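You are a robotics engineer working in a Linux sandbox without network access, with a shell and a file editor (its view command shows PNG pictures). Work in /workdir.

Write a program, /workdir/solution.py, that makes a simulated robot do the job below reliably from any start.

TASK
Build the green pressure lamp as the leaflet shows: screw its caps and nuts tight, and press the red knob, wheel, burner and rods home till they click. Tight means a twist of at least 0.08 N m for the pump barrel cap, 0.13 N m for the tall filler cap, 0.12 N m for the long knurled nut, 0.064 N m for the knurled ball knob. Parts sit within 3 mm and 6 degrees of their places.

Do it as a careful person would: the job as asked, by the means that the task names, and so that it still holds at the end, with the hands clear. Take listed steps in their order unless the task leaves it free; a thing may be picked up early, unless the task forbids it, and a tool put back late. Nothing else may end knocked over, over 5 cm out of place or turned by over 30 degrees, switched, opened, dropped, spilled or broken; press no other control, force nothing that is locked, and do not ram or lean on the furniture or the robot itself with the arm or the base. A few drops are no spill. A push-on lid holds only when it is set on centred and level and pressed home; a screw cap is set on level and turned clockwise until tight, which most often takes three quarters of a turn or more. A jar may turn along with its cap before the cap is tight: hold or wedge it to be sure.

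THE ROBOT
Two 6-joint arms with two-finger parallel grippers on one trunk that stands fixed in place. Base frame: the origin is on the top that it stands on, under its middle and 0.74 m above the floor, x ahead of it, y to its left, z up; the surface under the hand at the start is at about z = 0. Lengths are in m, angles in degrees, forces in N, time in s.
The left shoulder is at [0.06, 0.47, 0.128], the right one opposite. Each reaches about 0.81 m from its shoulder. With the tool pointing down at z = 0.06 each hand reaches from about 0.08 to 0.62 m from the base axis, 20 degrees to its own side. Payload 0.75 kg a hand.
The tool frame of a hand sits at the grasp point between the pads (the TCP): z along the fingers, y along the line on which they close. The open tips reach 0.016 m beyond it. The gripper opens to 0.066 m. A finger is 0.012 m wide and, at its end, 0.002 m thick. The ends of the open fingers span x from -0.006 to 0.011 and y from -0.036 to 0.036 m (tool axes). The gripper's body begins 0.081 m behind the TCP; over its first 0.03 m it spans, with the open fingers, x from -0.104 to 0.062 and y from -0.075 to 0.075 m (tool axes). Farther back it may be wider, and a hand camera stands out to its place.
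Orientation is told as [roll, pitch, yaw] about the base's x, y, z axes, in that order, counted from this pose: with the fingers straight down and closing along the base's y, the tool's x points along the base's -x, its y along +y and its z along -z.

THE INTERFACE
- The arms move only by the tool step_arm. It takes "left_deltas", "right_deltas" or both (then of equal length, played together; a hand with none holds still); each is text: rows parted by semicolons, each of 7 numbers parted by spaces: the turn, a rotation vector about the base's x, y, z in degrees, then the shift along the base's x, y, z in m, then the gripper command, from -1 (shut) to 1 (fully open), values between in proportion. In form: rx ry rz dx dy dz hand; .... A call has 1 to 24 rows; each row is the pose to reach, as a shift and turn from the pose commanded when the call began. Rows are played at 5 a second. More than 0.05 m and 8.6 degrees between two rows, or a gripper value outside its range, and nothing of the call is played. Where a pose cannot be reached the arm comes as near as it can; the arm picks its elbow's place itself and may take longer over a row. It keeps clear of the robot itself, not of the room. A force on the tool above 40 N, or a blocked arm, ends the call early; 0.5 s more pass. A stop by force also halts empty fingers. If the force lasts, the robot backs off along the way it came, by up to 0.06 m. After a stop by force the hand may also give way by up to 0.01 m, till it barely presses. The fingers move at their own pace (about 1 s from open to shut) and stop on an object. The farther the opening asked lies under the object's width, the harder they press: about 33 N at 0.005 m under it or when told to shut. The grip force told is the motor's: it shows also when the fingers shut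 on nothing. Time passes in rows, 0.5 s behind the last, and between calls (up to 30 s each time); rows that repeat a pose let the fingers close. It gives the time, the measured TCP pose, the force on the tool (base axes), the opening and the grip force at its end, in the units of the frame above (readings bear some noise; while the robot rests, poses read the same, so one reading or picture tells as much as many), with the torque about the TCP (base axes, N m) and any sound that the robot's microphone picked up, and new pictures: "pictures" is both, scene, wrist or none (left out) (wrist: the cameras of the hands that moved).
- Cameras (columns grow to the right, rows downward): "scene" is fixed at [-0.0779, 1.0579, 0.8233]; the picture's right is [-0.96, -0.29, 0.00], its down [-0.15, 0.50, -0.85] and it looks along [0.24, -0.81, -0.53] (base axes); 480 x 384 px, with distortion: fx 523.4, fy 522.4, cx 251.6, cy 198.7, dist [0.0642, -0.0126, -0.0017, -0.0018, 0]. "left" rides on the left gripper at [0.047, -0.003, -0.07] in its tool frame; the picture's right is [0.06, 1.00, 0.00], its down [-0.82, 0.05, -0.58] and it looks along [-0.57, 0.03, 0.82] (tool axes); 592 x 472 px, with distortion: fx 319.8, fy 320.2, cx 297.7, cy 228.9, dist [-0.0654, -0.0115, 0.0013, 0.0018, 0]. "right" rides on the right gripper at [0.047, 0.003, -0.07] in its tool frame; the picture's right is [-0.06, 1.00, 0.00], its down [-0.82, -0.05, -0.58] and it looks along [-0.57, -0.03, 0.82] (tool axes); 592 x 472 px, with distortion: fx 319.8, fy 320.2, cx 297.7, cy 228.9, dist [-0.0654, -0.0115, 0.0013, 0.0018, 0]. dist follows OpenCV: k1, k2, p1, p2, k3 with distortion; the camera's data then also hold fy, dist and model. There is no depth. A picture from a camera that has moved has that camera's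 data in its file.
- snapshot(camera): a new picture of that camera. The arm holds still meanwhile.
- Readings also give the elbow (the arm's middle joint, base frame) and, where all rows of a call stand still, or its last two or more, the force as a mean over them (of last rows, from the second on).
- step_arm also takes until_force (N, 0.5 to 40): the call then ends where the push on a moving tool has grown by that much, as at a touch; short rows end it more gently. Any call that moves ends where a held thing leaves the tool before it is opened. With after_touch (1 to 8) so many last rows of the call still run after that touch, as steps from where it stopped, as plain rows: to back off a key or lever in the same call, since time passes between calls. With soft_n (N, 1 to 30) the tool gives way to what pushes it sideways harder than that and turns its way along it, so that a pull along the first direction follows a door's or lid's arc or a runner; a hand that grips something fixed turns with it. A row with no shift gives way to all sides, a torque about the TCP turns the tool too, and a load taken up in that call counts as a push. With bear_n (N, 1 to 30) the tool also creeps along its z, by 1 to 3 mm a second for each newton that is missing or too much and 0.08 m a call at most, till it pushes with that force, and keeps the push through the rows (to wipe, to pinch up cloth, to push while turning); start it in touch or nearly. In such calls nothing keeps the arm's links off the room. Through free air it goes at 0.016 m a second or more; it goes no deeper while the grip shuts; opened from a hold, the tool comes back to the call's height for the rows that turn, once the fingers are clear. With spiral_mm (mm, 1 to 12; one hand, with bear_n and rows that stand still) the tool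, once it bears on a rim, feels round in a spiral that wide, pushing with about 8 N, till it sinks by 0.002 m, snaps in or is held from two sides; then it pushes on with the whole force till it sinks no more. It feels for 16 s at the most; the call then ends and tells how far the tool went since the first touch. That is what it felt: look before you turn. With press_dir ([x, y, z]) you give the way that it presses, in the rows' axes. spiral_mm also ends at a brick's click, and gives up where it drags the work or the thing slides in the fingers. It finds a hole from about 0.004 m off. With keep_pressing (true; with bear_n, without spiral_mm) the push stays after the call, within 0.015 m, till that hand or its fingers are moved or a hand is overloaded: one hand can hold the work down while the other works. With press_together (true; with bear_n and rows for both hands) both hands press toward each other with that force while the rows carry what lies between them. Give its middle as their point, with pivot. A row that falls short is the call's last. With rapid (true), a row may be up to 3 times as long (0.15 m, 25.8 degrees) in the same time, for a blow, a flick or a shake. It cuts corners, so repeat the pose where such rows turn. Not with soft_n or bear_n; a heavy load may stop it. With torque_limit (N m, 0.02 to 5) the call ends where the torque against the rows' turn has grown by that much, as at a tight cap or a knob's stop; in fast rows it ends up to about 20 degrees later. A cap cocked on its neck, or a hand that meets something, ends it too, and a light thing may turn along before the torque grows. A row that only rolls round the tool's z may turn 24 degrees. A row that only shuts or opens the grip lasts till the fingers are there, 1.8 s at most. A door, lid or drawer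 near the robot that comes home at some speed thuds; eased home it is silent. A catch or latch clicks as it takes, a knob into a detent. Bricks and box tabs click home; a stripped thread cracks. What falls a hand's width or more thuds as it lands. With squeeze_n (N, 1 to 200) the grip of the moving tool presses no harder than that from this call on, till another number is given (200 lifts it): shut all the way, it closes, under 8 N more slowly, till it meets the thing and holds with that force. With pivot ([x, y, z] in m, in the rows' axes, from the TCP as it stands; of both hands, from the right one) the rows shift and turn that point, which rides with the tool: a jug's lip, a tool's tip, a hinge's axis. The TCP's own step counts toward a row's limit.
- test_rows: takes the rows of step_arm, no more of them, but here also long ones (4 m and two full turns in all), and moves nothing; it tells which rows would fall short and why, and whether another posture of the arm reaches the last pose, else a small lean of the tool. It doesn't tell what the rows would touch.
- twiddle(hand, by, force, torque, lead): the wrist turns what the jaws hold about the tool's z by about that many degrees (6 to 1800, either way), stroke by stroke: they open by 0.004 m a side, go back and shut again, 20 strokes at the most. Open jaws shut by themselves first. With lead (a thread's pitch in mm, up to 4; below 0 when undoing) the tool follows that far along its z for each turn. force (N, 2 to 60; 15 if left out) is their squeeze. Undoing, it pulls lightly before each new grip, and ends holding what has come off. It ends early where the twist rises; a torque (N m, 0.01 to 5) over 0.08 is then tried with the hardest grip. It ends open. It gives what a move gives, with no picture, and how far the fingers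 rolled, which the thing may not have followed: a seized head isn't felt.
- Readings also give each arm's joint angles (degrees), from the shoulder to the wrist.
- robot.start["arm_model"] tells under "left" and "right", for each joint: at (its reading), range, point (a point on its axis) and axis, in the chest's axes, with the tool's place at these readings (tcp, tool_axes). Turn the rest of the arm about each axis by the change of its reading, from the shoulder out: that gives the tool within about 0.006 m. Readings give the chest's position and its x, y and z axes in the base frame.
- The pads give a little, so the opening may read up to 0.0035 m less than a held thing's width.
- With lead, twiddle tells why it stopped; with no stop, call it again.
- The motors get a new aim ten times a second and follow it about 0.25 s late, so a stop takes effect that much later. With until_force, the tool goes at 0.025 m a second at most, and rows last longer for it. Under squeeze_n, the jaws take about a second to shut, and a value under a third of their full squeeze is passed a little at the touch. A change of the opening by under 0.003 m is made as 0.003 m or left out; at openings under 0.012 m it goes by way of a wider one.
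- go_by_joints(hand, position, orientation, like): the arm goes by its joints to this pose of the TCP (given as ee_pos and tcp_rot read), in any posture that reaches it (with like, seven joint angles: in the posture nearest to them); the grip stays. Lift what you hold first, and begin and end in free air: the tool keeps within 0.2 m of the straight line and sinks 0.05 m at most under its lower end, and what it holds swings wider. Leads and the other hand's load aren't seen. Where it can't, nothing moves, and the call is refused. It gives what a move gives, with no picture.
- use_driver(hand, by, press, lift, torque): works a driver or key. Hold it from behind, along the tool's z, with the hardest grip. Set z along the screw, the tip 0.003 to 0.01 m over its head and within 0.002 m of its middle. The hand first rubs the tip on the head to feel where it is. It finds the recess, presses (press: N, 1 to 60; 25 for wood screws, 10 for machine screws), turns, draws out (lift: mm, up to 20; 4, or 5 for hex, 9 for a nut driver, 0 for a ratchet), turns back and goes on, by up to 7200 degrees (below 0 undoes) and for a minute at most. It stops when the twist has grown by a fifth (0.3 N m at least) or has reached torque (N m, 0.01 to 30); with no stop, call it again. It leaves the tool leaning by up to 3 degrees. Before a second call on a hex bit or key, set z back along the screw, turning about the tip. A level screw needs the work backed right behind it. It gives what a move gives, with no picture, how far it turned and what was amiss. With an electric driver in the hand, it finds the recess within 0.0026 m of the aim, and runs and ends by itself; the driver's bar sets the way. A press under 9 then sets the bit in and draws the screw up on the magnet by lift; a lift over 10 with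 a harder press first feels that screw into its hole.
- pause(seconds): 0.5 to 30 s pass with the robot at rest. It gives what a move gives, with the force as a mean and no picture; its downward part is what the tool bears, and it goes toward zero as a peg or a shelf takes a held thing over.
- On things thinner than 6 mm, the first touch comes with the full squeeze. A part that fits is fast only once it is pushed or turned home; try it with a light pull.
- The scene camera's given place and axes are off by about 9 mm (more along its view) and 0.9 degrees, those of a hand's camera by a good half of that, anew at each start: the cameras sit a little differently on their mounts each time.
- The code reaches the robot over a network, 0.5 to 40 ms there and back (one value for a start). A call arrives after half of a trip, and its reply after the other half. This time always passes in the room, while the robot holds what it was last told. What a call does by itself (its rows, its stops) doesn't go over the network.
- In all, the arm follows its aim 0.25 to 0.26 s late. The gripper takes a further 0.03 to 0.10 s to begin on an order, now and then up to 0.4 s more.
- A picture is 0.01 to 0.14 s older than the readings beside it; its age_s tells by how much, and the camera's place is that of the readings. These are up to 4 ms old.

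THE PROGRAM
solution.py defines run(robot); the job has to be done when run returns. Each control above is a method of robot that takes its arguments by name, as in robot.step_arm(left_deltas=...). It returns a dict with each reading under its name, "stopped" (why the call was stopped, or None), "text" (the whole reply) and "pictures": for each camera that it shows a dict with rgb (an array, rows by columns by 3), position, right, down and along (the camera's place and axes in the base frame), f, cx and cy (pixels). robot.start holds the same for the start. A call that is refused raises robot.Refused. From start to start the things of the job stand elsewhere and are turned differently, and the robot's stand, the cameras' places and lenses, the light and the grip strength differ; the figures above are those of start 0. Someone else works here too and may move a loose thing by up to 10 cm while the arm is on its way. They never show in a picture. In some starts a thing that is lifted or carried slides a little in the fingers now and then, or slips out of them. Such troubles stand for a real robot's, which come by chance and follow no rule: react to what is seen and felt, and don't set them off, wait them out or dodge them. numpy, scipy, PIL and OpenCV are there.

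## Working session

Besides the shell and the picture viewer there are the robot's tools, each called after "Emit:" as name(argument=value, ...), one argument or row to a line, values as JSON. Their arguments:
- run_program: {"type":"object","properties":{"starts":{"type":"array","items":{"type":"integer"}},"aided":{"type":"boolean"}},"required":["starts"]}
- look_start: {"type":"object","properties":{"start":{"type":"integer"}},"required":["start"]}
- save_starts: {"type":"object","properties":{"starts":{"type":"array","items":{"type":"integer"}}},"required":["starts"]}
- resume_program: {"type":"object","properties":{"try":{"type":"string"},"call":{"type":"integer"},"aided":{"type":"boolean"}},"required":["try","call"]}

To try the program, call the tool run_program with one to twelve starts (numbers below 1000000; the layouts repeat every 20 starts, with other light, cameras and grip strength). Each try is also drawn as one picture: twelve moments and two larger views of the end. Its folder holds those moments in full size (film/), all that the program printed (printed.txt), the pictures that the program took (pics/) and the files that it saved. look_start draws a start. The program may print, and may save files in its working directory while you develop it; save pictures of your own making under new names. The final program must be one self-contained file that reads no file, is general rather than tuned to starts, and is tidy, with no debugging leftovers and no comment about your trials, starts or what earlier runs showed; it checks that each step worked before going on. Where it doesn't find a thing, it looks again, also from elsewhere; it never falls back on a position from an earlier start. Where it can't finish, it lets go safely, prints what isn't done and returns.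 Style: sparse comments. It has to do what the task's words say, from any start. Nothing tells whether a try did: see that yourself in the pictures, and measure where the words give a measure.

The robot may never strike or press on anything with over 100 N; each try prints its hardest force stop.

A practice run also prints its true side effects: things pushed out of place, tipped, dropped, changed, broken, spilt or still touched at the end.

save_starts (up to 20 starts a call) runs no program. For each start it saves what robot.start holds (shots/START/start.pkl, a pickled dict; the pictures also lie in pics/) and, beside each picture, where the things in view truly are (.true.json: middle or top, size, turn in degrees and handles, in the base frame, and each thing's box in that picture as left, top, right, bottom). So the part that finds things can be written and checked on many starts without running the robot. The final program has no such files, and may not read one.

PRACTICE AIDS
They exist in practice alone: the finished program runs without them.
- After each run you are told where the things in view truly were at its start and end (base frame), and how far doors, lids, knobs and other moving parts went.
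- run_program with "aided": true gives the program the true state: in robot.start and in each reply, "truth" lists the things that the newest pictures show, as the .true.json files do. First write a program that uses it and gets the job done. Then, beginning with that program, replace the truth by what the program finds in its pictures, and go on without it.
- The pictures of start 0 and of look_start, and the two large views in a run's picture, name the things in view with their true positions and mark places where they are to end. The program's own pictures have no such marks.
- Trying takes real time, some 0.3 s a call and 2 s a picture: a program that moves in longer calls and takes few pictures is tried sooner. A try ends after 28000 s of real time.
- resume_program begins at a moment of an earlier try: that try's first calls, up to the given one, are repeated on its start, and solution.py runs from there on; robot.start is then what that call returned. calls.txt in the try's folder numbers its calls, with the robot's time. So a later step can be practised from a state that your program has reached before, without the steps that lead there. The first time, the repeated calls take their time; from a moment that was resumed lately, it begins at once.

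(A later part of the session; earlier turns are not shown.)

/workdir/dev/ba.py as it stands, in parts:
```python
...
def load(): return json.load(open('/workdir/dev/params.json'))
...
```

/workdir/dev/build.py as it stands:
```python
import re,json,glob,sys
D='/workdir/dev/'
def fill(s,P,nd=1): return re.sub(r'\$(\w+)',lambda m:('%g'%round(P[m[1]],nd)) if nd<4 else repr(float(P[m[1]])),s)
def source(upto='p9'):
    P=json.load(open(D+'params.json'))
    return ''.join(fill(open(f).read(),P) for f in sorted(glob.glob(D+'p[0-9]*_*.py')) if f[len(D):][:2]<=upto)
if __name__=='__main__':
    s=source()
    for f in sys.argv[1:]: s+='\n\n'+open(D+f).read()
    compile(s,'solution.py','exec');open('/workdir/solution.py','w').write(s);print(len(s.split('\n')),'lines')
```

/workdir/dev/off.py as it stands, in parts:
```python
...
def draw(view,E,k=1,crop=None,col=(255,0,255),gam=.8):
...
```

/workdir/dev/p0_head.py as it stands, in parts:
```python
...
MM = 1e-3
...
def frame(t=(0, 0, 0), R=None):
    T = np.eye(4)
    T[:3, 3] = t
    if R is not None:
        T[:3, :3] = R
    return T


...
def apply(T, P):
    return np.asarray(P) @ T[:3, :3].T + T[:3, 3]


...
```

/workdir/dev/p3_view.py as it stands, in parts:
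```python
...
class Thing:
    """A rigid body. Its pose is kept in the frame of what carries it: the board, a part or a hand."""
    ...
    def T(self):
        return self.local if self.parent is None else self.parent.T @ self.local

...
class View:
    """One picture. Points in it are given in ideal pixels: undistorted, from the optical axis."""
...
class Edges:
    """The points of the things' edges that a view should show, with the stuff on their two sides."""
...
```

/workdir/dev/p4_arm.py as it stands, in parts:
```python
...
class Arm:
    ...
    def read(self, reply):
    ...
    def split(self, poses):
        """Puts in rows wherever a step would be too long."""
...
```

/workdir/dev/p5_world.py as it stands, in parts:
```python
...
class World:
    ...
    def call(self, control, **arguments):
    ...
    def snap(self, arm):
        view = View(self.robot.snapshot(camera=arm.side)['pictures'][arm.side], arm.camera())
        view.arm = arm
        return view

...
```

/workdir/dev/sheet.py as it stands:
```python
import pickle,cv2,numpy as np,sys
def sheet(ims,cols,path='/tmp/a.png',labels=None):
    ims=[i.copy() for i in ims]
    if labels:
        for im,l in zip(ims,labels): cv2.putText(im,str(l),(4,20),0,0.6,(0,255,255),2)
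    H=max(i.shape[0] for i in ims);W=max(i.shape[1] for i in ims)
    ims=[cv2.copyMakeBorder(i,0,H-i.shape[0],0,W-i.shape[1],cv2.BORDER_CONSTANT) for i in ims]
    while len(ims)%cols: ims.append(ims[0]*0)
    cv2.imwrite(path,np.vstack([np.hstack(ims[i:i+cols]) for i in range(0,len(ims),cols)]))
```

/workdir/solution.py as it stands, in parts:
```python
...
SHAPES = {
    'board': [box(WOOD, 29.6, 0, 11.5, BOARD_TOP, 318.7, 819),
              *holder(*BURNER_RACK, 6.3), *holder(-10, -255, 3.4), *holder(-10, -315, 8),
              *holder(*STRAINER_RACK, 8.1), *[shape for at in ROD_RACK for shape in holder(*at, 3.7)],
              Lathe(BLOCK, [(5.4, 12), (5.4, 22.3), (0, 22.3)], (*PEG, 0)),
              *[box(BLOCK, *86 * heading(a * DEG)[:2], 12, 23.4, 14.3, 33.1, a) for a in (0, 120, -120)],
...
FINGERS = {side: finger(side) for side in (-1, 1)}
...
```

Emit:
run_program(
  starts=[0,1,2,3,4,5,6,7,8,9],
)

```text
start 0: the program ran to its end; ended at 69 s after 70 calls; force stops 0; side effects: none; picture: runs/008_start0/film.png
truly, at the start (base frame, m): leather-cupped plunger middle [0.3, -0.345, 0.045], turned -90.0 degrees; fuel strainer middle [0.265, -0.359, 0.023], turned 176.0 degrees; perforated collar middle [0.229, 0.117, 0.035], turned 16.0 degrees; burner plate middle [0.42, 0.145, 0.029], turned -90.0 degrees; brass heat baffle middle [0.255, 0.232, 0.027], turned -90.0 degrees; straight generator middle [0.3, -0.285, 0.057], turned -90.0 degrees; clean glass globe middle [0.43, -0.2, 0.062], turned -90.0 degrees; frame top ring middle [0.42, 0.3, 0.027], turned -90.0 degrees; green enamel hood middle [0.471, -0.37, 0.039], turned 122.0 degrees; pump barrel cap middle [0.263, -0.3, 0.019], turned 107.0 degrees; red pump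 knob middle [0.356, -0.407, 0.02], turned 177.0 degrees; tall filler cap middle [0.207, -0.263, 0.023], turned -112.0 degrees; black valve handwheel middle [0.225, -0.415, 0.019], turned -90.0 degrees; long knurled nut middle [0.154, -0.115, 0.011], turned -84.0 degrees; twin-mantle burner middle [0.324, -0.168, 0.032], turned -130.0 degrees; frame rod middle [0.215, 0.31, 0.059], turned -90.0 degrees
truly, at the end (base frame, m): leather-cupped plunger middle [0.3, -0.345, 0.045], turned -90.0 degrees; fuel strainer middle [0.265, -0.359, 0.023], turned 176.0 degrees; perforated collar middle [0.229, 0.117, 0.035], turned 16.0 degrees; burner plate middle [0.42, 0.145, 0.029], turned -90.0 degrees; brass heat baffle middle [0.255, 0.232, 0.027], turned -90.0 degrees; straight generator middle [0.3, -0.285, 0.057], turned -90.0 degrees; clean glass globe middle [0.43, -0.2, 0.062], turned -90.0 degrees; frame top ring middle [0.42, 0.3, 0.027], turned -90.0 degrees; green enamel hood middle [0.471, -0.37, 0.039], turned 122.0 degrees; pump barrel cap middle [0.263, -0.3, 0.019], turned 107.0 degrees; red pump knob middle [0.356, -0.407, 0.02], turned 177.0 degrees; tall filler cap middle [0.207, -0.263, 0.023], turned -112.0 degrees; black valve handwheel middle [0.225, -0.415, 0.019], turned -90.0 degrees; twin-mantle burner middle [0.324, -0.168, 0.032], turned -130.0 degrees; frame rod middle [0.215, 0.31, 0.059], turned -90.0 degrees; frame rod middle [0.248, 0.355, 0.059], turned -90.0 degrees

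start 1: the program ran to its end; ended at 29 s after 22 calls; force stops 0; side effects: none; picture: runs/008_start1/film.png
truly, at the start (base frame, m): leather-cupped plunger middle [0.35, -0.345, 0.045], turned -90.0 degrees; fuel strainer middle [0.35, -0.405, 0.025], turned -90.0 degrees; perforated collar middle [0.305, 0.125, 0.035], turned -90.0 degrees; burner plate middle [0.47, 0.145, 0.029], turned -90.0 degrees; brass heat baffle middle [0.305, 0.232, 0.027], turned -90.0 degrees; straight generator middle [0.35, -0.285, 0.057], turned -90.0 degrees; clean glass globe middle [0.473, -0.206, 0.062], turned -166.0 degrees; frame top ring middle [0.47, 0.3, 0.027], turned -90.0 degrees; green enamel hood middle [0.471, -0.414, 0.039], turned 93.0 degrees; pump barrel cap middle [0.275, -0.313, 0.019], turned -90.0 degrees; red pump knob middle [0.421, -0.319, 0.02], turned 91.0 degrees; tall filler cap middle [0.275, -0.262, 0.023], turned -90.0 degrees; black valve handwheel middle [0.275, -0.415, 0.019], turned -90.0 degrees; long knurled nut middle [0.179, -0.156, 0.01], turned 109.0 degrees; twin-mantle burner middle [0.342, -0.2, 0.094], turned -90.0 degrees; frame rod middle [0.265, 0.31, 0.059], turned -90.0 degrees
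truly, at the end (base frame, m): leather-cupped plunger middle [0.35, -0.345, 0.045], turned -90.0 degrees; perforated collar middle [0.305, 0.125, 0.035], turned -90.0 degrees; burner plate middle [0.47, 0.145, 0.029], turned -90.0 degrees; brass heat baffle middle [0.305, 0.232, 0.027], turned -90.0 degrees; straight generator middle [0.35, -0.285, 0.057], turned -90.0 degrees; clean glass globe middle [0.473, -0.206, 0.062], turned -166.0 degrees; frame top ring middle [0.47, 0.3, 0.027], turned -90.0 degrees; green enamel hood middle [0.471, -0.414, 0.039], turned 93.0 degrees; pump barrel cap middle [0.275, -0.313, 0.019], turned -90.0 degrees; red pump knob middle [0.421, -0.319, 0.02], turned 91.0 degrees; tall filler cap middle [0.275, -0.262, 0.023], turned -90.0 degrees; black valve handwheel middle [0.275, -0.415, 0.019], turned -90.0 degrees; long knurled nut middle [0.179, -0.156, 0.01], turned 109.0 degrees; twin-mantle burner middle [0.342, -0.2, 0.094], turned -90.0 degrees; frame rod middle [0.265, 0.31, 0.059], turned -90.0 degrees; frame rod middle [0.298, 0.355, 0.059], turned -90.0 degrees

start 2: the program ran to its end; ended at 28 s after 22 calls; force stops 0; side effects: none; picture: runs/008_start2/film.png
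truly, at the start (base frame, m): leather-cupped plunger middle [0.35, -0.345, 0.045], turned -90.0 degrees; fuel strainer middle [0.372, -0.381, 0.023], turned 123.0 degrees; perforated collar middle [0.305, 0.125, 0.035], turned -90.0 degrees; burner plate middle [0.47, 0.145, 0.029], turned -90.0 degrees; brass heat baffle middle [0.305, 0.232, 0.027], turned -90.0 degrees; straight generator middle [0.35, -0.285, 0.057], turned -90.0 degrees; clean glass globe middle [0.48, -0.2, 0.062], turned -90.0 degrees; frame top ring middle [0.47, 0.3, 0.027], turned -90.0 degrees; green enamel hood middle [0.52, -0.361, 0.039], turned -81.0 degrees; pump barrel cap middle [0.407, -0.287, 0.019], turned -80.0 degrees; red pump knob middle [0.275, -0.364, 0.02], turned -90.0 degrees; tall filler cap middle [0.289, -0.268, 0.023], turned -95.0 degrees; black valve handwheel middle [0.275, -0.415, 0.019], turned -90.0 degrees; long knurled nut middle [0.193, -0.188, 0.011], turned 12.0 degrees; twin-mantle burner middle [0.317, -0.148, 0.032], turned 88.0 degrees; frame rod middle [0.265, 0.31, 0.059], turned -90.0 degrees
truly, at the end (base frame, m): leather-cupped plunger middle [0.35, -0.345, 0.045], turned -90.0 degrees; fuel strainer middle [0.372, -0.381, 0.023], turned 123.0 degrees; perforated collar middle [0.305, 0.125, 0.035], turned -90.0 degrees; burner plate middle [0.47, 0.145, 0.029], turned -90.0 degrees; brass heat baffle middle [0.305, 0.232, 0.027], turned -90.0 degrees; straight generator middle [0.35, -0.285, 0.057], turned -90.0 degrees; clean glass globe middle [0.48, -0.2, 0.062], turned -90.0 degrees; frame top ring middle [0.47, 0.3, 0.027], turned -90.0 degrees; green enamel hood middle [0.52, -0.361, 0.039], turned -81.0 degrees; pump barrel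 cap middle [0.407, -0.287, 0.019], turned -80.0 degrees; red pump knob middle [0.275, -0.364, 0.02], turned -90.0 degrees; tall filler cap middle [0.289, -0.268, 0.023], turned -95.0 degrees; black valve handwheel middle [0.275, -0.415, 0.019], turned -90.0 degrees; long knurled nut middle [0.193, -0.188, 0.011], turned 12.0 degrees; twin-mantle burner middle [0.317, -0.148, 0.032], turned 88.0 degrees; frame rod middle [0.265, 0.31, 0.059], turned -90.0 degrees

start 3: the program ran to its end; ended at 66 s after 70 calls; force stops 0; side effects: none; picture: runs/008_start3/film.png
truly, at the start (base frame, m): leather-cupped plunger middle [0.3, -0.345, 0.045], turned -90.0 degrees; fuel strainer middle [0.342, -0.364, 0.023], turned 93.0 degrees; perforated collar middle [0.227, 0.125, 0.035], turned 1.0 degrees; burner plate middle [0.42, 0.145, 0.029], turned -90.0 degrees; brass heat baffle middle [0.255, 0.232, 0.027], turned -90.0 degrees; straight generator middle [0.3, -0.285, 0.057], turned -90.0 degrees; clean glass globe middle [0.461, -0.076, 0.062], turned 14.0 degrees; frame top ring middle [0.42, 0.3, 0.027], turned -90.0 degrees; green enamel hood middle [0.459, -0.369, 0.039], turned 21.0 degrees; pump barrel cap middle [0.225, -0.313, 0.019], turned -90.0 degrees; red pump knob middle [0.225, -0.364, 0.02], turned -90.0 degrees; tall filler cap middle [0.225, -0.262, 0.023], turned -90.0 degrees; black valve handwheel middle [0.247, -0.415, 0.019], turned 28.0 degrees; long knurled nut middle [0.127, -0.26, 0.011], turned 41.0 degrees; twin-mantle burner middle [0.29, -0.165, 0.032], turned 67.0 degrees; frame rod middle [0.215, 0.31, 0.059], turned -90.0 degrees
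truly, at the end (base frame, m): leather-cupped plunger middle [0.3, -0.345, 0.045], turned -90.0 degrees; fuel strainer middle [0.342, -0.364, 0.023], turned 93.0 degrees; perforated collar middle [0.227, 0.125, 0.035], turned 1.0 degrees; burner plate middle [0.42, 0.145, 0.029], turned -90.0 degrees; brass heat baffle middle [0.255, 0.232, 0.027], turned -90.0 degrees; straight generator middle [0.3, -0.285, 0.057], turned -90.0 degrees; clean glass globe middle [0.461, -0.076, 0.062], turned 14.0 degrees; frame top ring middle [0.42, 0.3, 0.027], turned -90.0 degrees; green enamel hood middle [0.459, -0.369, 0.039], turned 21.0 degrees; pump barrel cap middle [0.225, -0.313, 0.019], turned -90.0 degrees; red pump knob middle [0.225, -0.364, 0.02], turned -90.0 degrees; tall filler cap middle [0.225, -0.262, 0.023], turned -90.0 degrees; black valve handwheel middle [0.247, -0.415, 0.019], turned 28.0 degrees; long knurled nut middle [0.127, -0.26, 0.011], turned 41.0 degrees; twin-mantle burner middle [0.29, -0.165, 0.032], turned 67.0 degrees; frame rod middle [0.215, 0.31, 0.059], turned -90.0 degrees

start 4: the program ran to its end; ended at 28 s after 22 calls; force stops 0; side effects: none; picture: runs/008_start4/film.png
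truly, at the start (base frame, m): leather-cupped plunger middle [0.35, -0.395, 0.045], turned -90.0 degrees; fuel strainer middle [0.382, -0.301, 0.023], turned 48.0 degrees; perforated collar middle [0.25, 0.07, 0.035], turned -153.0 degrees; burner plate middle [0.47, 0.095, 0.029], turned -90.0 degrees; brass heat baffle middle [0.305, 0.182, 0.027], turned -90.0 degrees; straight generator middle [0.35, -0.335, 0.057], turned -90.0 degrees; clean glass globe middle [0.48, -0.25, 0.062], turned -90.0 degrees; frame top ring middle [0.47, 0.25, 0.027], turned -90.0 degrees; green enamel hood middle [0.5, -0.405, 0.039], turned -94.0 degrees; pump barrel cap middle [0.275, -0.363, 0.019], turned -90.0 degrees; red pump knob middle [0.275, -0.414, 0.02], turned -90.0 degrees; tall filler cap middle [0.311, -0.308, 0.023], turned -176.0 degrees; black valve handwheel middle [0.275, -0.465, 0.019], turned -90.0 degrees; long knurled nut middle [0.241, -0.114, 0.022], turned 142.0 degrees; twin-mantle burner middle [0.359, -0.214, 0.034], turned 115.0 degrees; frame rod middle [0.265, 0.26, 0.059], turned -90.0 degrees
truly, at the end (base frame, m): leather-cupped plunger middle [0.35, -0.395, 0.045], turned -90.0 degrees; fuel strainer middle [0.382, -0.301, 0.023], turned 48.0 degrees; perforated collar middle [0.25, 0.07, 0.035], turned -153.0 degrees; burner plate middle [0.47, 0.095, 0.029], turned -90.0 degrees; brass heat baffle middle [0.305, 0.182, 0.027], turned -90.0 degrees; straight generator middle [0.35, -0.335, 0.057], turned -90.0 degrees; clean glass globe middle [0.48, -0.25, 0.062], turned -90.0 degrees; frame top ring middle [0.47, 0.25, 0.027], turned -90.0 degrees; green enamel hood middle [0.5, -0.405, 0.039], turned -94.0 degrees; pump barrel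 cap middle [0.275, -0.363, 0.019], turned -90.0 degrees; red pump knob middle [0.275, -0.414, 0.02], turned -90.0 degrees; tall filler cap middle [0.311, -0.308, 0.023], turned -176.0 degrees; black valve handwheel middle [0.275, -0.465, 0.019], turned -90.0 degrees; long knurled nut middle [0.241, -0.114, 0.022], turned 142.0 degrees; twin-mantle burner middle [0.359, -0.214, 0.034], turned 115.0 degrees; frame rod middle [0.265, 0.26, 0.059], turned -90.0 degrees

start 5: the program ran to its end; ended at 28 s after 22 calls; force stops 0; side effects: none; picture: runs/008_start5/film.png
truly, at the start (base frame, m): leather-cupped plunger middle [0.3, -0.345, 0.045], turned -90.0 degrees; fuel strainer middle [0.312, -0.43, 0.023], turned 78.0 degrees; perforated collar middle [0.255, 0.125, 0.035], turned -90.0 degrees; burner plate middle [0.42, 0.145, 0.029], turned -90.0 degrees; brass heat baffle middle [0.255, 0.232, 0.027], turned -90.0 degrees; straight generator middle [0.3, -0.285, 0.057], turned -90.0 degrees; clean glass globe middle [0.457, -0.1, 0.062], turned 100.0 degrees; frame top ring middle [0.42, 0.3, 0.027], turned -90.0 degrees; green enamel hood middle [0.461, -0.369, 0.039], turned 62.0 degrees; pump barrel cap middle [0.218, -0.362, 0.019], turned -145.0 degrees; red pump knob middle [0.266, -0.354, 0.02], turned -35.0 degrees; tall filler cap middle [0.225, -0.262, 0.023], turned -90.0 degrees; black valve handwheel middle [0.225, -0.415, 0.019], turned -90.0 degrees; twin-mantle burner middle [0.331, -0.164, 0.032], turned 54.0 degrees; frame rod middle [0.215, 0.31, 0.059], turned -90.0 degrees; frame rod middle [0.248, 0.355, 0.059], turned -90.0 degrees
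truly, at the end (base frame, m): leather-cupped plunger middle [0.3, -0.345, 0.045], turned -90.0 degrees; perforated collar middle [0.255, 0.125, 0.035], turned -90.0 degrees; burner plate middle [0.42, 0.145, 0.029], turned -90.0 degrees; brass heat baffle middle [0.255, 0.232, 0.027], turned -90.0 degrees; straight generator middle [0.3, -0.285, 0.057], turned -90.0 degrees; clean glass globe middle [0.457, -0.1, 0.062], turned 100.0 degrees; frame top ring middle [0.42, 0.3, 0.027], turned -90.0 degrees; green enamel hood middle [0.461, -0.369, 0.039], turned 62.0 degrees; pump barrel cap middle [0.218, -0.362, 0.019], turned -145.0 degrees; red pump knob middle [0.266, -0.354, 0.02], turned -35.0 degrees; tall filler cap middle [0.225, -0.262, 0.023], turned -90.0 degrees; black valve handwheel middle [0.225, -0.415, 0.019], turned -90.0 degrees; long knurled nut middle [0.125, -0.139, 0.011], turned 122.0 degrees; twin-mantle burner middle [0.331, -0.164, 0.032], turned 54.0 degrees; frame rod middle [0.215, 0.31, 0.059], turned -90.0 degrees; frame rod middle [0.248, 0.355, 0.059], turned -90.0 degrees

start 6: the program ran to its end; ended at 68 s after 70 calls; force stops 0; side effects: none; picture: runs/008_start6/film.png
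truly, at the start (base frame, m): leather-cupped plunger middle [0.35, -0.345, 0.045], turned -90.0 degrees; fuel strainer middle [0.316, -0.334, 0.023], turned -81.0 degrees; perforated collar middle [0.26, 0.127, 0.035], turned 23.0 degrees; burner plate middle [0.47, 0.145, 0.029], turned -90.0 degrees; brass heat baffle middle [0.305, 0.232, 0.027], turned -90.0 degrees; straight generator middle [0.35, -0.285, 0.057], turned -90.0 degrees; clean glass globe middle [0.504, -0.192, 0.062], turned 9.0 degrees; frame top ring middle [0.47, 0.3, 0.027], turned -90.0 degrees; green enamel hood middle [0.47, -0.355, 0.039], turned -90.0 degrees; pump barrel cap middle [0.275, -0.313, 0.019], turned -90.0 degrees; red pump knob middle [0.275, -0.364, 0.02], turned -90.0 degrees; tall filler cap middle [0.275, -0.262, 0.023], turned -90.0 degrees; black valve handwheel middle [0.286, -0.418, 0.019], turned -123.0 degrees; long knurled nut middle [0.176, -0.284, 0.011], turned -22.0 degrees; twin-mantle burner middle [0.31, -0.201, 0.032], turned -175.0 degrees; frame rod middle [0.265, 0.31, 0.059], turned -90.0 degrees
truly, at the end (base frame, m): leather-cupped plunger middle [0.35, -0.345, 0.045], turned -90.0 degrees; fuel strainer middle [0.316, -0.334, 0.023], turned -81.0 degrees; perforated collar middle [0.26, 0.127, 0.035], turned 23.0 degrees; burner plate middle [0.47, 0.145, 0.029], turned -90.0 degrees; brass heat baffle middle [0.305, 0.232, 0.027], turned -90.0 degrees; straight generator middle [0.35, -0.285, 0.057], turned -90.0 degrees; clean glass globe middle [0.504, -0.192, 0.062], turned 9.0 degrees; frame top ring middle [0.47, 0.3, 0.027], turned -90.0 degrees; green enamel hood middle [0.47, -0.355, 0.039], turned -90.0 degrees; pump barrel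 cap middle [0.275, -0.313, 0.019], turned -90.0 degrees; red pump knob middle [0.275, -0.364, 0.02], turned -90.0 degrees; tall filler cap middle [0.275, -0.262, 0.023], turned -90.0 degrees; black valve handwheel middle [0.286, -0.418, 0.019], turned -123.0 degrees; long knurled nut middle [0.176, -0.284, 0.011], turned -22.0 degrees; twin-mantle burner middle [0.31, -0.201, 0.032], turned -175.0 degrees; frame rod middle [0.265, 0.31, 0.059], turned -90.0 degrees

start 7: the program ran to its end; ended at 30 s after 22 calls; force stops 0; side effects: none; picture: runs/008_start7/film.png
truly, at the start (base frame, m): leather-cupped plunger middle [0.3, -0.395, 0.045], turned -90.0 degrees; fuel strainer middle [0.268, -0.303, 0.023], turned 150.0 degrees; perforated collar middle [0.184, 0.071, 0.035], turned 162.0 degrees; burner plate middle [0.42, 0.095, 0.029], turned -90.0 degrees; brass heat baffle middle [0.255, 0.182, 0.027], turned -90.0 degrees; straight generator middle [0.3, -0.335, 0.057], turned -90.0 degrees; clean glass globe middle [0.456, -0.154, 0.062], turned 176.0 degrees; frame top ring middle [0.42, 0.25, 0.027], turned -90.0 degrees; green enamel hood middle [0.42, -0.405, 0.039], turned -90.0 degrees; pump barrel cap middle [0.257, -0.368, 0.019], turned -110.0 degrees; red pump knob middle [0.225, -0.414, 0.02], turned -90.0 degrees; tall filler cap middle [0.225, -0.312, 0.023], turned -90.0 degrees; black valve handwheel middle [0.225, -0.465, 0.019], turned -90.0 degrees; long knurled nut middle [0.123, -0.217, 0.011], turned 88.0 degrees; twin-mantle burner middle [0.3, -0.226, 0.033], turned 109.0 degrees; frame rod middle [0.215, 0.26, 0.059], turned -90.0 degrees
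truly, at the end (base frame, m): leather-cupped plunger middle [0.3, -0.395, 0.045], turned -90.0 degrees; fuel strainer middle [0.268, -0.303, 0.023], turned 150.0 degrees; perforated collar middle [0.184, 0.071, 0.035], turned 162.0 degrees; burner plate middle [0.42, 0.095, 0.029], turned -90.0 degrees; brass heat baffle middle [0.255, 0.182, 0.027], turned -90.0 degrees; straight generator middle [0.3, -0.335, 0.057], turned -90.0 degrees; clean glass globe middle [0.456, -0.154, 0.062], turned 176.0 degrees; frame top ring middle [0.42, 0.25, 0.027], turned -90.0 degrees; green enamel hood middle [0.42, -0.405, 0.039], turned -90.0 degrees; pump barrel cap middle [0.257, -0.368, 0.019], turned -110.0 degrees; red pump knob middle [0.225, -0.414, 0.02], turned -90.0 degrees; tall filler cap middle [0.225, -0.312, 0.023], turned -90.0 degrees; black valve handwheel middle [0.225, -0.465, 0.019], turned -90.0 degrees; long knurled nut middle [0.123, -0.217, 0.011], turned 88.0 degrees; twin-mantle burner middle [0.3, -0.226, 0.033], turned 109.0 degrees; frame rod middle [0.215, 0.26, 0.059], turned -90.0 degrees

start 8: the program ran to its end; ended at 28 s after 22 calls; force stops 0; side effects: none; picture: runs/008_start8/film.png
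truly, at the start (base frame, m): leather-cupped plunger middle [0.3, -0.345, 0.045], turned -90.0 degrees; fuel strainer middle [0.275, -0.421, 0.023], turned 33.0 degrees; perforated collar middle [0.255, 0.125, 0.035], turned -90.0 degrees; burner plate middle [0.42, 0.145, 0.029], turned -90.0 degrees; brass heat baffle middle [0.255, 0.232, 0.027], turned -90.0 degrees; straight generator middle [0.3, -0.285, 0.057], turned -90.0 degrees; clean glass globe middle [0.412, -0.188, 0.062], turned 102.0 degrees; frame top ring middle [0.42, 0.3, 0.027], turned -90.0 degrees; green enamel hood middle [0.445, -0.379, 0.039], turned -155.0 degrees; pump barrel cap middle [0.264, -0.362, 0.019], turned 2.0 degrees; red pump knob middle [0.244, -0.313, 0.02], turned 135.0 degrees; tall filler cap middle [0.225, -0.262, 0.023], turned -90.0 degrees; black valve handwheel middle [0.225, -0.415, 0.019], turned -90.0 degrees; long knurled nut middle [0.196, -0.208, 0.022], turned -170.0 degrees; twin-mantle burner middle [0.292, -0.2, 0.094], turned -90.0 degrees; frame rod middle [0.215, 0.31, 0.059], turned -90.0 degrees
truly, at the end (base frame, m): leather-cupped plunger middle [0.3, -0.345, 0.045], turned -90.0 degrees; fuel strainer middle [0.275, -0.421, 0.023], turned 33.0 degrees; perforated collar middle [0.255, 0.125, 0.035], turned -90.0 degrees; burner plate middle [0.42, 0.145, 0.029], turned -90.0 degrees; brass heat baffle middle [0.255, 0.232, 0.027], turned -90.0 degrees; straight generator middle [0.3, -0.285, 0.057], turned -90.0 degrees; clean glass globe middle [0.412, -0.188, 0.062], turned 102.0 degrees; frame top ring middle [0.42, 0.3, 0.027], turned -90.0 degrees; green enamel hood middle [0.445, -0.379, 0.039], turned -155.0 degrees; pump barrel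 cap middle [0.264, -0.362, 0.019], turned 2.0 degrees; red pump knob middle [0.244, -0.313, 0.02], turned 135.0 degrees; tall filler cap middle [0.225, -0.262, 0.023], turned -90.0 degrees; black valve handwheel middle [0.225, -0.415, 0.019], turned -90.0 degrees; long knurled nut middle [0.196, -0.208, 0.022], turned -170.0 degrees; twin-mantle burner middle [0.292, -0.2, 0.094], turned -90.0 degrees; frame rod middle [0.215, 0.31, 0.059], turned -90.0 degrees

start 9: the program ran to its end; ended at 69 s after 70 calls; force stops 0; side effects: none; picture: runs/008_start9/film.png
truly, at the start (base frame, m): leather-cupped plunger middle [0.3, -0.345, 0.045], turned -90.0 degrees; fuel strainer middle [0.236, -0.368, 0.023], turned 166.0 degrees; perforated collar middle [0.255, 0.125, 0.035], turned -90.0 degrees; burner plate middle [0.42, 0.145, 0.029], turned -90.0 degrees; brass heat baffle middle [0.255, 0.232, 0.027], turned -90.0 degrees; straight generator middle [0.3, -0.285, 0.057], turned -90.0 degrees; clean glass globe middle [0.4, -0.204, 0.062], turned 178.0 degrees; frame top ring middle [0.42, 0.3, 0.027], turned -90.0 degrees; green enamel hood middle [0.463, -0.368, 0.039], turned 67.0 degrees; pump barrel cap middle [0.225, -0.313, 0.019], turned -90.0 degrees; red pump knob middle [0.266, -0.31, 0.02], turned 107.0 degrees; tall filler cap middle [0.343, -0.3, 0.023], turned -153.0 degrees; black valve handwheel middle [0.225, -0.415, 0.019], turned -90.0 degrees; long knurled nut middle [0.132, -0.097, 0.011], turned 46.0 degrees; twin-mantle burner middle [0.283, -0.215, 0.032], turned -115.0 degrees; frame rod middle [0.215, 0.31, 0.059], turned -90.0 degrees
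truly, at the end (base frame, m): leather-cupped plunger middle [0.3, -0.345, 0.045], turned -90.0 degrees; fuel strainer middle [0.236, -0.368, 0.023], turned 166.0 degrees; perforated collar middle [0.255, 0.125, 0.035], turned -90.0 degrees; burner plate middle [0.42, 0.145, 0.029], turned -90.0 degrees; brass heat baffle middle [0.255, 0.232, 0.027], turned -90.0 degrees; straight generator middle [0.3, -0.285, 0.057], turned -90.0 degrees; clean glass globe middle [0.4, -0.204, 0.062], turned 178.0 degrees; frame top ring middle [0.42, 0.3, 0.027], turned -90.0 degrees; green enamel hood middle [0.463, -0.368, 0.039], turned 67.0 degrees; pump barrel cap middle [0.225, -0.313, 0.019], turned -90.0 degrees; red pump knob middle [0.266, -0.31, 0.02], turned 107.0 degrees; tall filler cap middle [0.343, -0.3, 0.023], turned -153.0 degrees; black valve handwheel middle [0.225, -0.415, 0.019], turned -90.0 degrees; long knurled nut middle [0.132, -0.097, 0.011], turned 46.0 degrees; twin-mantle burner middle [0.283, -0.215, 0.032], turned -115.0 degrees; frame rod middle [0.215, 0.31, 0.059], turned -90.0 degrees
```

```bash
cd /workdir/runs; grep -v step 008_start0/out.txt | cut -c1-200; for s in 1 2 3 4 5 6 7 8 9; do echo $s $(grep fit 008_start$s/out.txt | grep -o ' [01]\.[0-9][0-9] ' | tr -d '\n') $(tail -1 008_start$s/out.txt); done; python - <<'E'
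import re,numpy as np
d={}
for s in (0,3,6,9):
    for l in open(f'008_start{s}/out.txt'):
        if ' step ' in l:
            v=[float(x) for x in re.findall(r'-?\d+\.?\d*',l.split('step')[1])];d.setdefault(v[0],[]).append(v[1:])
np.set_printoptions(precision=2,suppress=True)
for k,v in d.items(): print(k,np.mean(v,0),np.std(v,0))
E
grep step 008_start3/out.txt | sed -n '7,30p'
```

```text
3/4   fit l 3 ['finger', 'finger'] 0.74 255 cam 8.3 
3/4   fit l 3 ['board', 'tank'] 0.62 737 cam 19.6 tank 1.4
6/8   fit r 6 ['finger', 'finger'] 0.77 240 cam 7.0 
6/8   fit r 6 ['board', 'tank'] 0.67 797 cam 4.2 
8/10   fit l 8 11 0.65 1142 cam 1.1 
8/10 left friction [-0.01  0.    0.13  0.   -0.08 -2.78  0.38  1.84 -0.38 -0.03  0.49 -0.01  0.   -3.    0.13  0.   -0.13 -0.07  0.23  0.   -0.04 -0.    0.23  0.  ]
10/14   fit l 10 11 0.63 1619 cam 0.8 
10/14 left friction [ 0.01  0.    0.14  0.   -0.   -2.9   0.3   1.9  -0.43 -0.05  0.48 -0.02 -0.02 -3.06  0.15  0.01 -0.1  -0.01  0.21 -0.   -0.02 -0.    0.25  0.  ]
12/15   fit r 12 11 0.65 1299 cam 0.5 
12/15 right friction [-0.02  0.    0.13  0.   -0.   -2.76  0.3   1.83 -0.34 -0.    0.5  -0.    0.   -3.    0.13  0.   -0.06  0.02  0.24  0.   -0.06  0.    0.24  0.  ]
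14/17   fit r 14 11 0.70 661 cam 0.3 
14/17 right friction [-0.04  0.    0.14  0.    0.04 -2.82  0.26  1.86 -0.38 -0.01  0.49 -0.    0.   -3.    0.13  0.   -0.04  0.03  0.26  0.   -0.07  0.    0.24  0.  ]
16/21   fit r 16 11 0.67 378 cam 1.1 
16/21 right friction [-0.03  0.    0.14  0.    0.03 -2.81  0.27  1.85 -0.38 -0.01  0.49 -0.    0.02 -2.99  0.12 -0.   -0.04  0.03  0.26  0.   -0.05  0.    0.26  0.  ]
18/24   fit r 18 11 0.71 366 cam 0.7 
18/24 right friction [-0.04  0.    0.13  0.    0.02 -2.84  0.25  1.84 -0.39 -0.02  0.5   0.    0.01 -3.01  0.12  0.   -0.04  0.03  0.26  0.   -0.06  0.    0.25  0.  ]
20/27   fit r 20 11 0.62 139 cam 0.4 
20/27 right friction [-0.04  0.    0.13  0.    0.02 -2.84  0.25  1.84 -0.4  -0.02  0.51  0.01  0.01 -3.01  0.12  0.   -0.04  0.03  0.26  0.   -0.06  0.    0.25  0.  ]
22/29   fit r 22 11 0.60 400 cam 0.2 
22/29 right friction [-0.05  0.    0.13  0.    0.02 -2.85  0.25  1.83 -0.36  0.01  0.47 -0.02  0.04 -2.98  0.14  0.   -0.07 -0.06  0.28  0.01 -0.08  0.    0.26  0.  ]
70/69 END wall 103 cpu 2
1 0.75 0.65 0.70 0.66 0.67 0.64 0.65 0.66 0.71 0.66 0.56 0.62 22/29 END wall 58 cpu 1
2 0.76 0.65 0.75 0.64 0.65 0.64 0.61 0.63 0.63 0.63 0.59 0.60 22/28 END wall 61 cpu 1
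3 0.71 0.62 0.78 0.66 0.65 0.31 0.31 0.34 0.57 0.62 0.65 0.67 0.63 0.59 70/66 END wall 112 cpu 2
4 0.69 0.62 0.71 0.57 0.64 0.62 0.38 0.38 0.38 0.39 0.40 0.68 0.50 0.63 0.62 22/28 END wall 61 cpu 2
5 0.70 0.62 0.80 0.67 0.65 0.64 0.67 0.71 0.70 0.73 0.65 0.64 22/28 END wall 49 cpu 1
6 0.78 0.59 0.76 0.63 0.58 0.57 0.62 0.61 0.70 0.69 0.66 0.65 70/68 END wall 98 cpu 2
7 0.72 0.32 0.33 0.34 0.33 0.36 0.51 0.63 0.14 0.14 0.14 0.14 0.14 0.14 0.41 0.40 0.66 0.32 0.32 0.32 0.45 0.42 22/30 END wall 50 cpu 2
8 0.73 0.61 0.78 0.41 0.63 0.60 0.59 0.65 0.67 0.67 0.65 0.57 0.60 22/28 END wall 50 cpu 1
9 0.71 0.62 0.80 0.66 0.61 0.60 0.64 0.64 0.69 0.70 0.61 0.57 70/69 END wall 104 cpu 2
0.5 [ 0.14 -0.12 -0.14  0.02  0.02  0.01] [0.36 0.23 0.48 0.08 0.08 0.04]
1.0 [0.03 0.04 0.06 0.01 0.01 0.  ] [0.29 0.26 0.52 0.06 0.03 0.05]
2.0 [ 0.07 -0.02 -0.17 -0.01  0.    0.  ] [0.32 0.33 0.76 0.08 0.06 0.04]
4.0 [-0.1  -0.06 -0.15  0.01  0.01 -0.  ] [0.33 0.39 0.44 0.05 0.04 0.05]
8.0 [-0.   -0.02  0.13  0.02  0.   -0.  ] [0.53 0.49 0.56 0.05 0.04 0.04]
16.0 [ 0.02  0.04  0.06  0.03 -0.01 -0.  ] [0.53 0.65 0.63 0.06 0.04 0.03]
33/38 step 1 [-0.18  0.39 -0.06] [0.08 0.06 0.1 ]
34/39 step 1 [ 0.42 -0.21 -0.46] [-0.08 -0.06 -0.  ]
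35/39 step 1 [-0.28  0.39 -1.16] [0.08 0.06 0.  ]
36/40 step 1 [0.62 0.59 0.34] [ 0.  -0.  -0.1]
37/41 step 1 [ 0.42 -0.11 -0.26] [-0.   0.   0.1]
38/41 step 1 [-0.18 -0.01  0.44] [ 0.  -0.  -0.1]
41/44 step 2 [-0.46  0.18 -2.32] [0.08 0.06 0.  ]
42/44 step 2 [-0.56  0.58 -1.72] [ 0.15  0.13 -0.  ]
43/45 step 2 [-0.46 -0.12 -0.52] [-0.2   0.09  0.06]
44/46 step 2 [0.14 0.18 1.18] [-0.08 -0.06  0.  ]
45/47 step 2 [0.04 0.18 1.08] [-0.15 -0.13 -0.  ]
46/47 step 2 [ 0.74 -0.02 -0.12] [ 0.06 -0.08 -0.08]
49/50 step 4 [ 0.37  0.45 -0.04] [0. 0. 0.]
50/50 step 4 [-0.03  0.65  0.26] [0. 0. 0.]
51/51 step 4 [-0.33  0.05  0.06] [0. 0. 0.]
52/52 step 4 [ 0.47 -0.35  0.26] [ 0.  -0.  -0.1]
53/53 step 4 [ 0.77 -0.35  0.16] [0. 0. 0.]
54/53 step 4 [ 0.07  0.25 -0.64] [0.08 0.06 0.  ]
57/56 step 8 [-1.06  1.01 -0.67] [ 0.08  0.06 -0.  ]
58/56 step 8 [-0.66  0.01  0.63] [ 0.06 -0.08  0.02]
59/57 step 8 [-0.36  0.51 -0.17] [0. 0. 0.]
60/58 step 8 [ 0.94 -0.79  0.83] [0. 0. 0.]
61/59 step 8 [-0.26 -0.49 -0.37] [0. 0. 0.]
62/60 step 8 [-0.66  0.31 -0.27] [0. 0. 0.]
```

```bash
cd /workdir/dev; cat >> off.py <<'E'
def load_log(run):
    d=glob.glob(f'/workdir/runs/{run}')[0];f=open(d+'/log.pkl','rb');L=[]
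    try:
        while 1: L.append(pickle.load(f))
    except (EOFError,pickle.UnpicklingError): pass
    calls={};fits={};n=0
    for a,b,c in L:
        if a=='start': calls[0]=('start',{},c)
        elif a=='fit': fits.setdefault(b,[]).append(c)
        elif a!='note' and not isinstance(c,str): n+=1;calls[n]=(a,b,c)
    return d,calls,fits
def pic(d,calls,n,cam=None):
    P=calls[n][2]['pictures'];cam=cam or list(P)[0]
    return {**P[cam],'rgb':cv2.imread(f'{d}/pics/{n:03d}_{cam}.png')[:,:,::-1]}
def logged_view(d,calls,fits,n,k=-1):
    f=fits[n][k];v=View(pic(d,calls,n),f['T']);v.n=n;v.side=f['side']
    v.things={m:Thing(m,SHAPES[m.rstrip(' 1234')],T) for m,T in f['things'].items()}
    v.fingers=[Thing('finger',FINGERS[s],T@frame(s*Y*o/2)) for T,o in f['hand'].values() for s in(-1,1)]
    v.scene=[*v.things.values(),*v.fingers];v.fitted=f['fitted'];return v
def show(items,cols=3,k=1,crop=None,only=None,plain=False):
    ims=[];lab=[]
    for run,ns in items:
        d,calls,fits=load_log(run)
        for n in ns:
            if n in fits:
                v=logged_view(d,calls,fits,n);th=[t for t in v.scene if only is None or t.name in only]
                c=None if crop is None else ((apply(v.things[crop[0]].T,np.array(crop[1])*MM) if isinstance(crop[0],str) else np.array(crop[1])*MM),crop[2])
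                if plain: ims.append(draw(v,None,k,c));lab.append(n)
                ims.append(draw(v,Edges(v,th,v.scene,4),k,c))
            else: ims.append(pic(d,calls,n)['rgb'][::-1,::-1,::-1])
            lab.append(f'{run[-3:]} {n}')
    sheet(ims,cols,labels=lab)
class Replay:
    def __init__(s,run):
        s.d,s.calls,s.fits=load_log(run);s.n=0;s.start=s.calls[0][2]
    def next_view(s,w):
        while s.n+1 in s.calls:
            a,k,r=s.calls[s.n+1]
            if a=='snapshot':
                v=w.snap(w.left if k['camera']=='left' else w.right);v.n=s.n;return v
            w.call('step_arm')
    def step_arm(s,**k): s.n+=1;return s.calls[s.n][2]
    def snapshot(s,camera): s.n+=1;return {'pictures':{camera:pic(s.d,s.calls,s.n)}}
E
python - <<'E'
exec(open('/workdir/dev/off.py').read())
show([('008_start7',[3,6,10]),('008_start3',[10]),('008_start4',[10,12])])
E
grep fit ../runs/008_start7/out.txt | head -9
```

```text
3/5   fit l 3 ['finger', 'finger'] 0.72 250 cam 2.4 
3/5   fit l 3 ['board', 'tank'] 0.32 774 cam 0.0 
3/5   fit l 3 ['board', 'tank'] 0.33 750 cam 0.0 
3/5   fit l 3 ['board', 'tank'] 0.34 754 cam 0.0 
3/5   fit l 3 ['board', 'tank'] 0.33 788 cam 0.0 
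3/5   fit l 3 ['board', 'tank'] 0.36 757 cam 0.0 
6/9   fit r 6 ['finger', 'finger'] 0.51 262 cam 7.3 
6/9   fit r 6 ['board', 'tank'] 0.63 725 cam 25.8 
8/11   fit l 8 11 0.14 1205 cam 0.0 [ WARN:0@0.231] global loadsave.cpp:275 findDecoder imread_('/workdir/runs/008_start7/pics/006_right.png'): can't open/read file: check file path/integrity
Traceback (most recent call last):
  File "<stdin>", line 2, in <module>
  File "<string>", line 54, in show
  File "<string>", line 44, in logged_view
  File "<string>", line 42, in pic
TypeError: 'NoneType' object is not subscriptable
```

View /tmp/a.png

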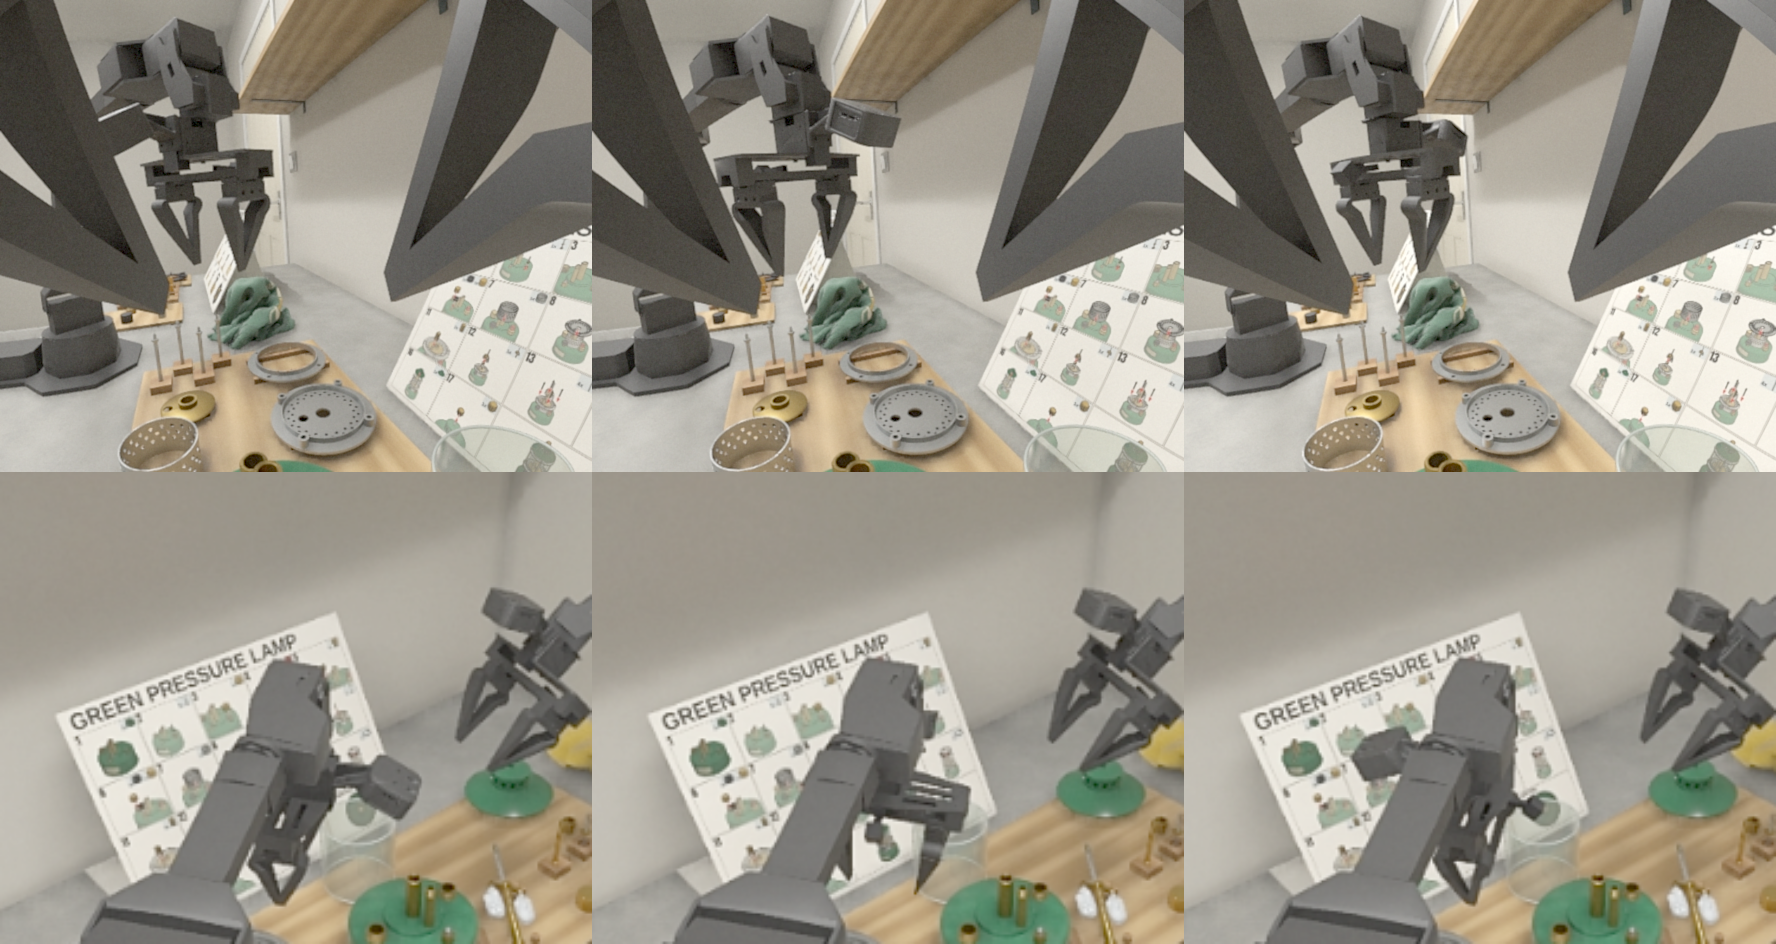

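```bash
cd /workdir/runs; ls 008_start7/pics | grep png | tr '\n' ' '; head -12 008_start7/calls.txt | tr '\n' ';'; ls 007_start23/pics | grep left.png | tr '\n' ' '
```

```text
000_left.png 000_right.png 000_scene.png 003_left.png 007_right.png 009_left.png 012_left.png 014_right.png 016_right.png 019_right.png 021_right.png 024_right.png 026_right.png 1 4.0 s step_arm;2 4.7 s go_by_joints;3 4.7 s snapshot;4 8.1 s step_arm;5 8.8 s go_by_joints;6 8.8 s snapshot;7 11.2 s step_arm;8 11.2 s snapshot;9 14.1 s step_arm;10 14.1 s snapshot;11 16.4 s step_arm;12 16.5 s snapshot;000_left.png 004_left.png 005_left.png 007_left.png 008_left.png 009_left.png 011_left.png 012_left.png 121_left.png 122_left.png 123_left.png 
```

```bash
cd /workdir/dev; python - <<'E'
s=open('off.py').read()
s=s.replace("""    return {**P[cam],'rgb':cv2.imread(f'{d}/pics/{n:03d}_{cam}.png')[:,:,::-1]}""","""    k=sum(cam in calls[i][2]['pictures'] for i in range(n))
    F=sorted(glob.glob(f'{d}/pics/*_{cam}.png'),key=lambda f:int(os.path.basename(f).split('_')[0]))
    return {**P[cam],'rgb':cv2.imread(F[k])[:,:,::-1]}""")
s=s.replace("np.set_printoptions","if os.path.exists('/tmp/a.png'): os.remove('/tmp/a.png')\nnp.set_printoptions",1)
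open('off.py','w').write(s)
E
python - <<'E'
exec(open('/workdir/dev/off.py').read())
show([('008_start7',[3,6,10]),('008_start3',[10]),('008_start4',[10,12])])
E
```

```text
(no output)
```

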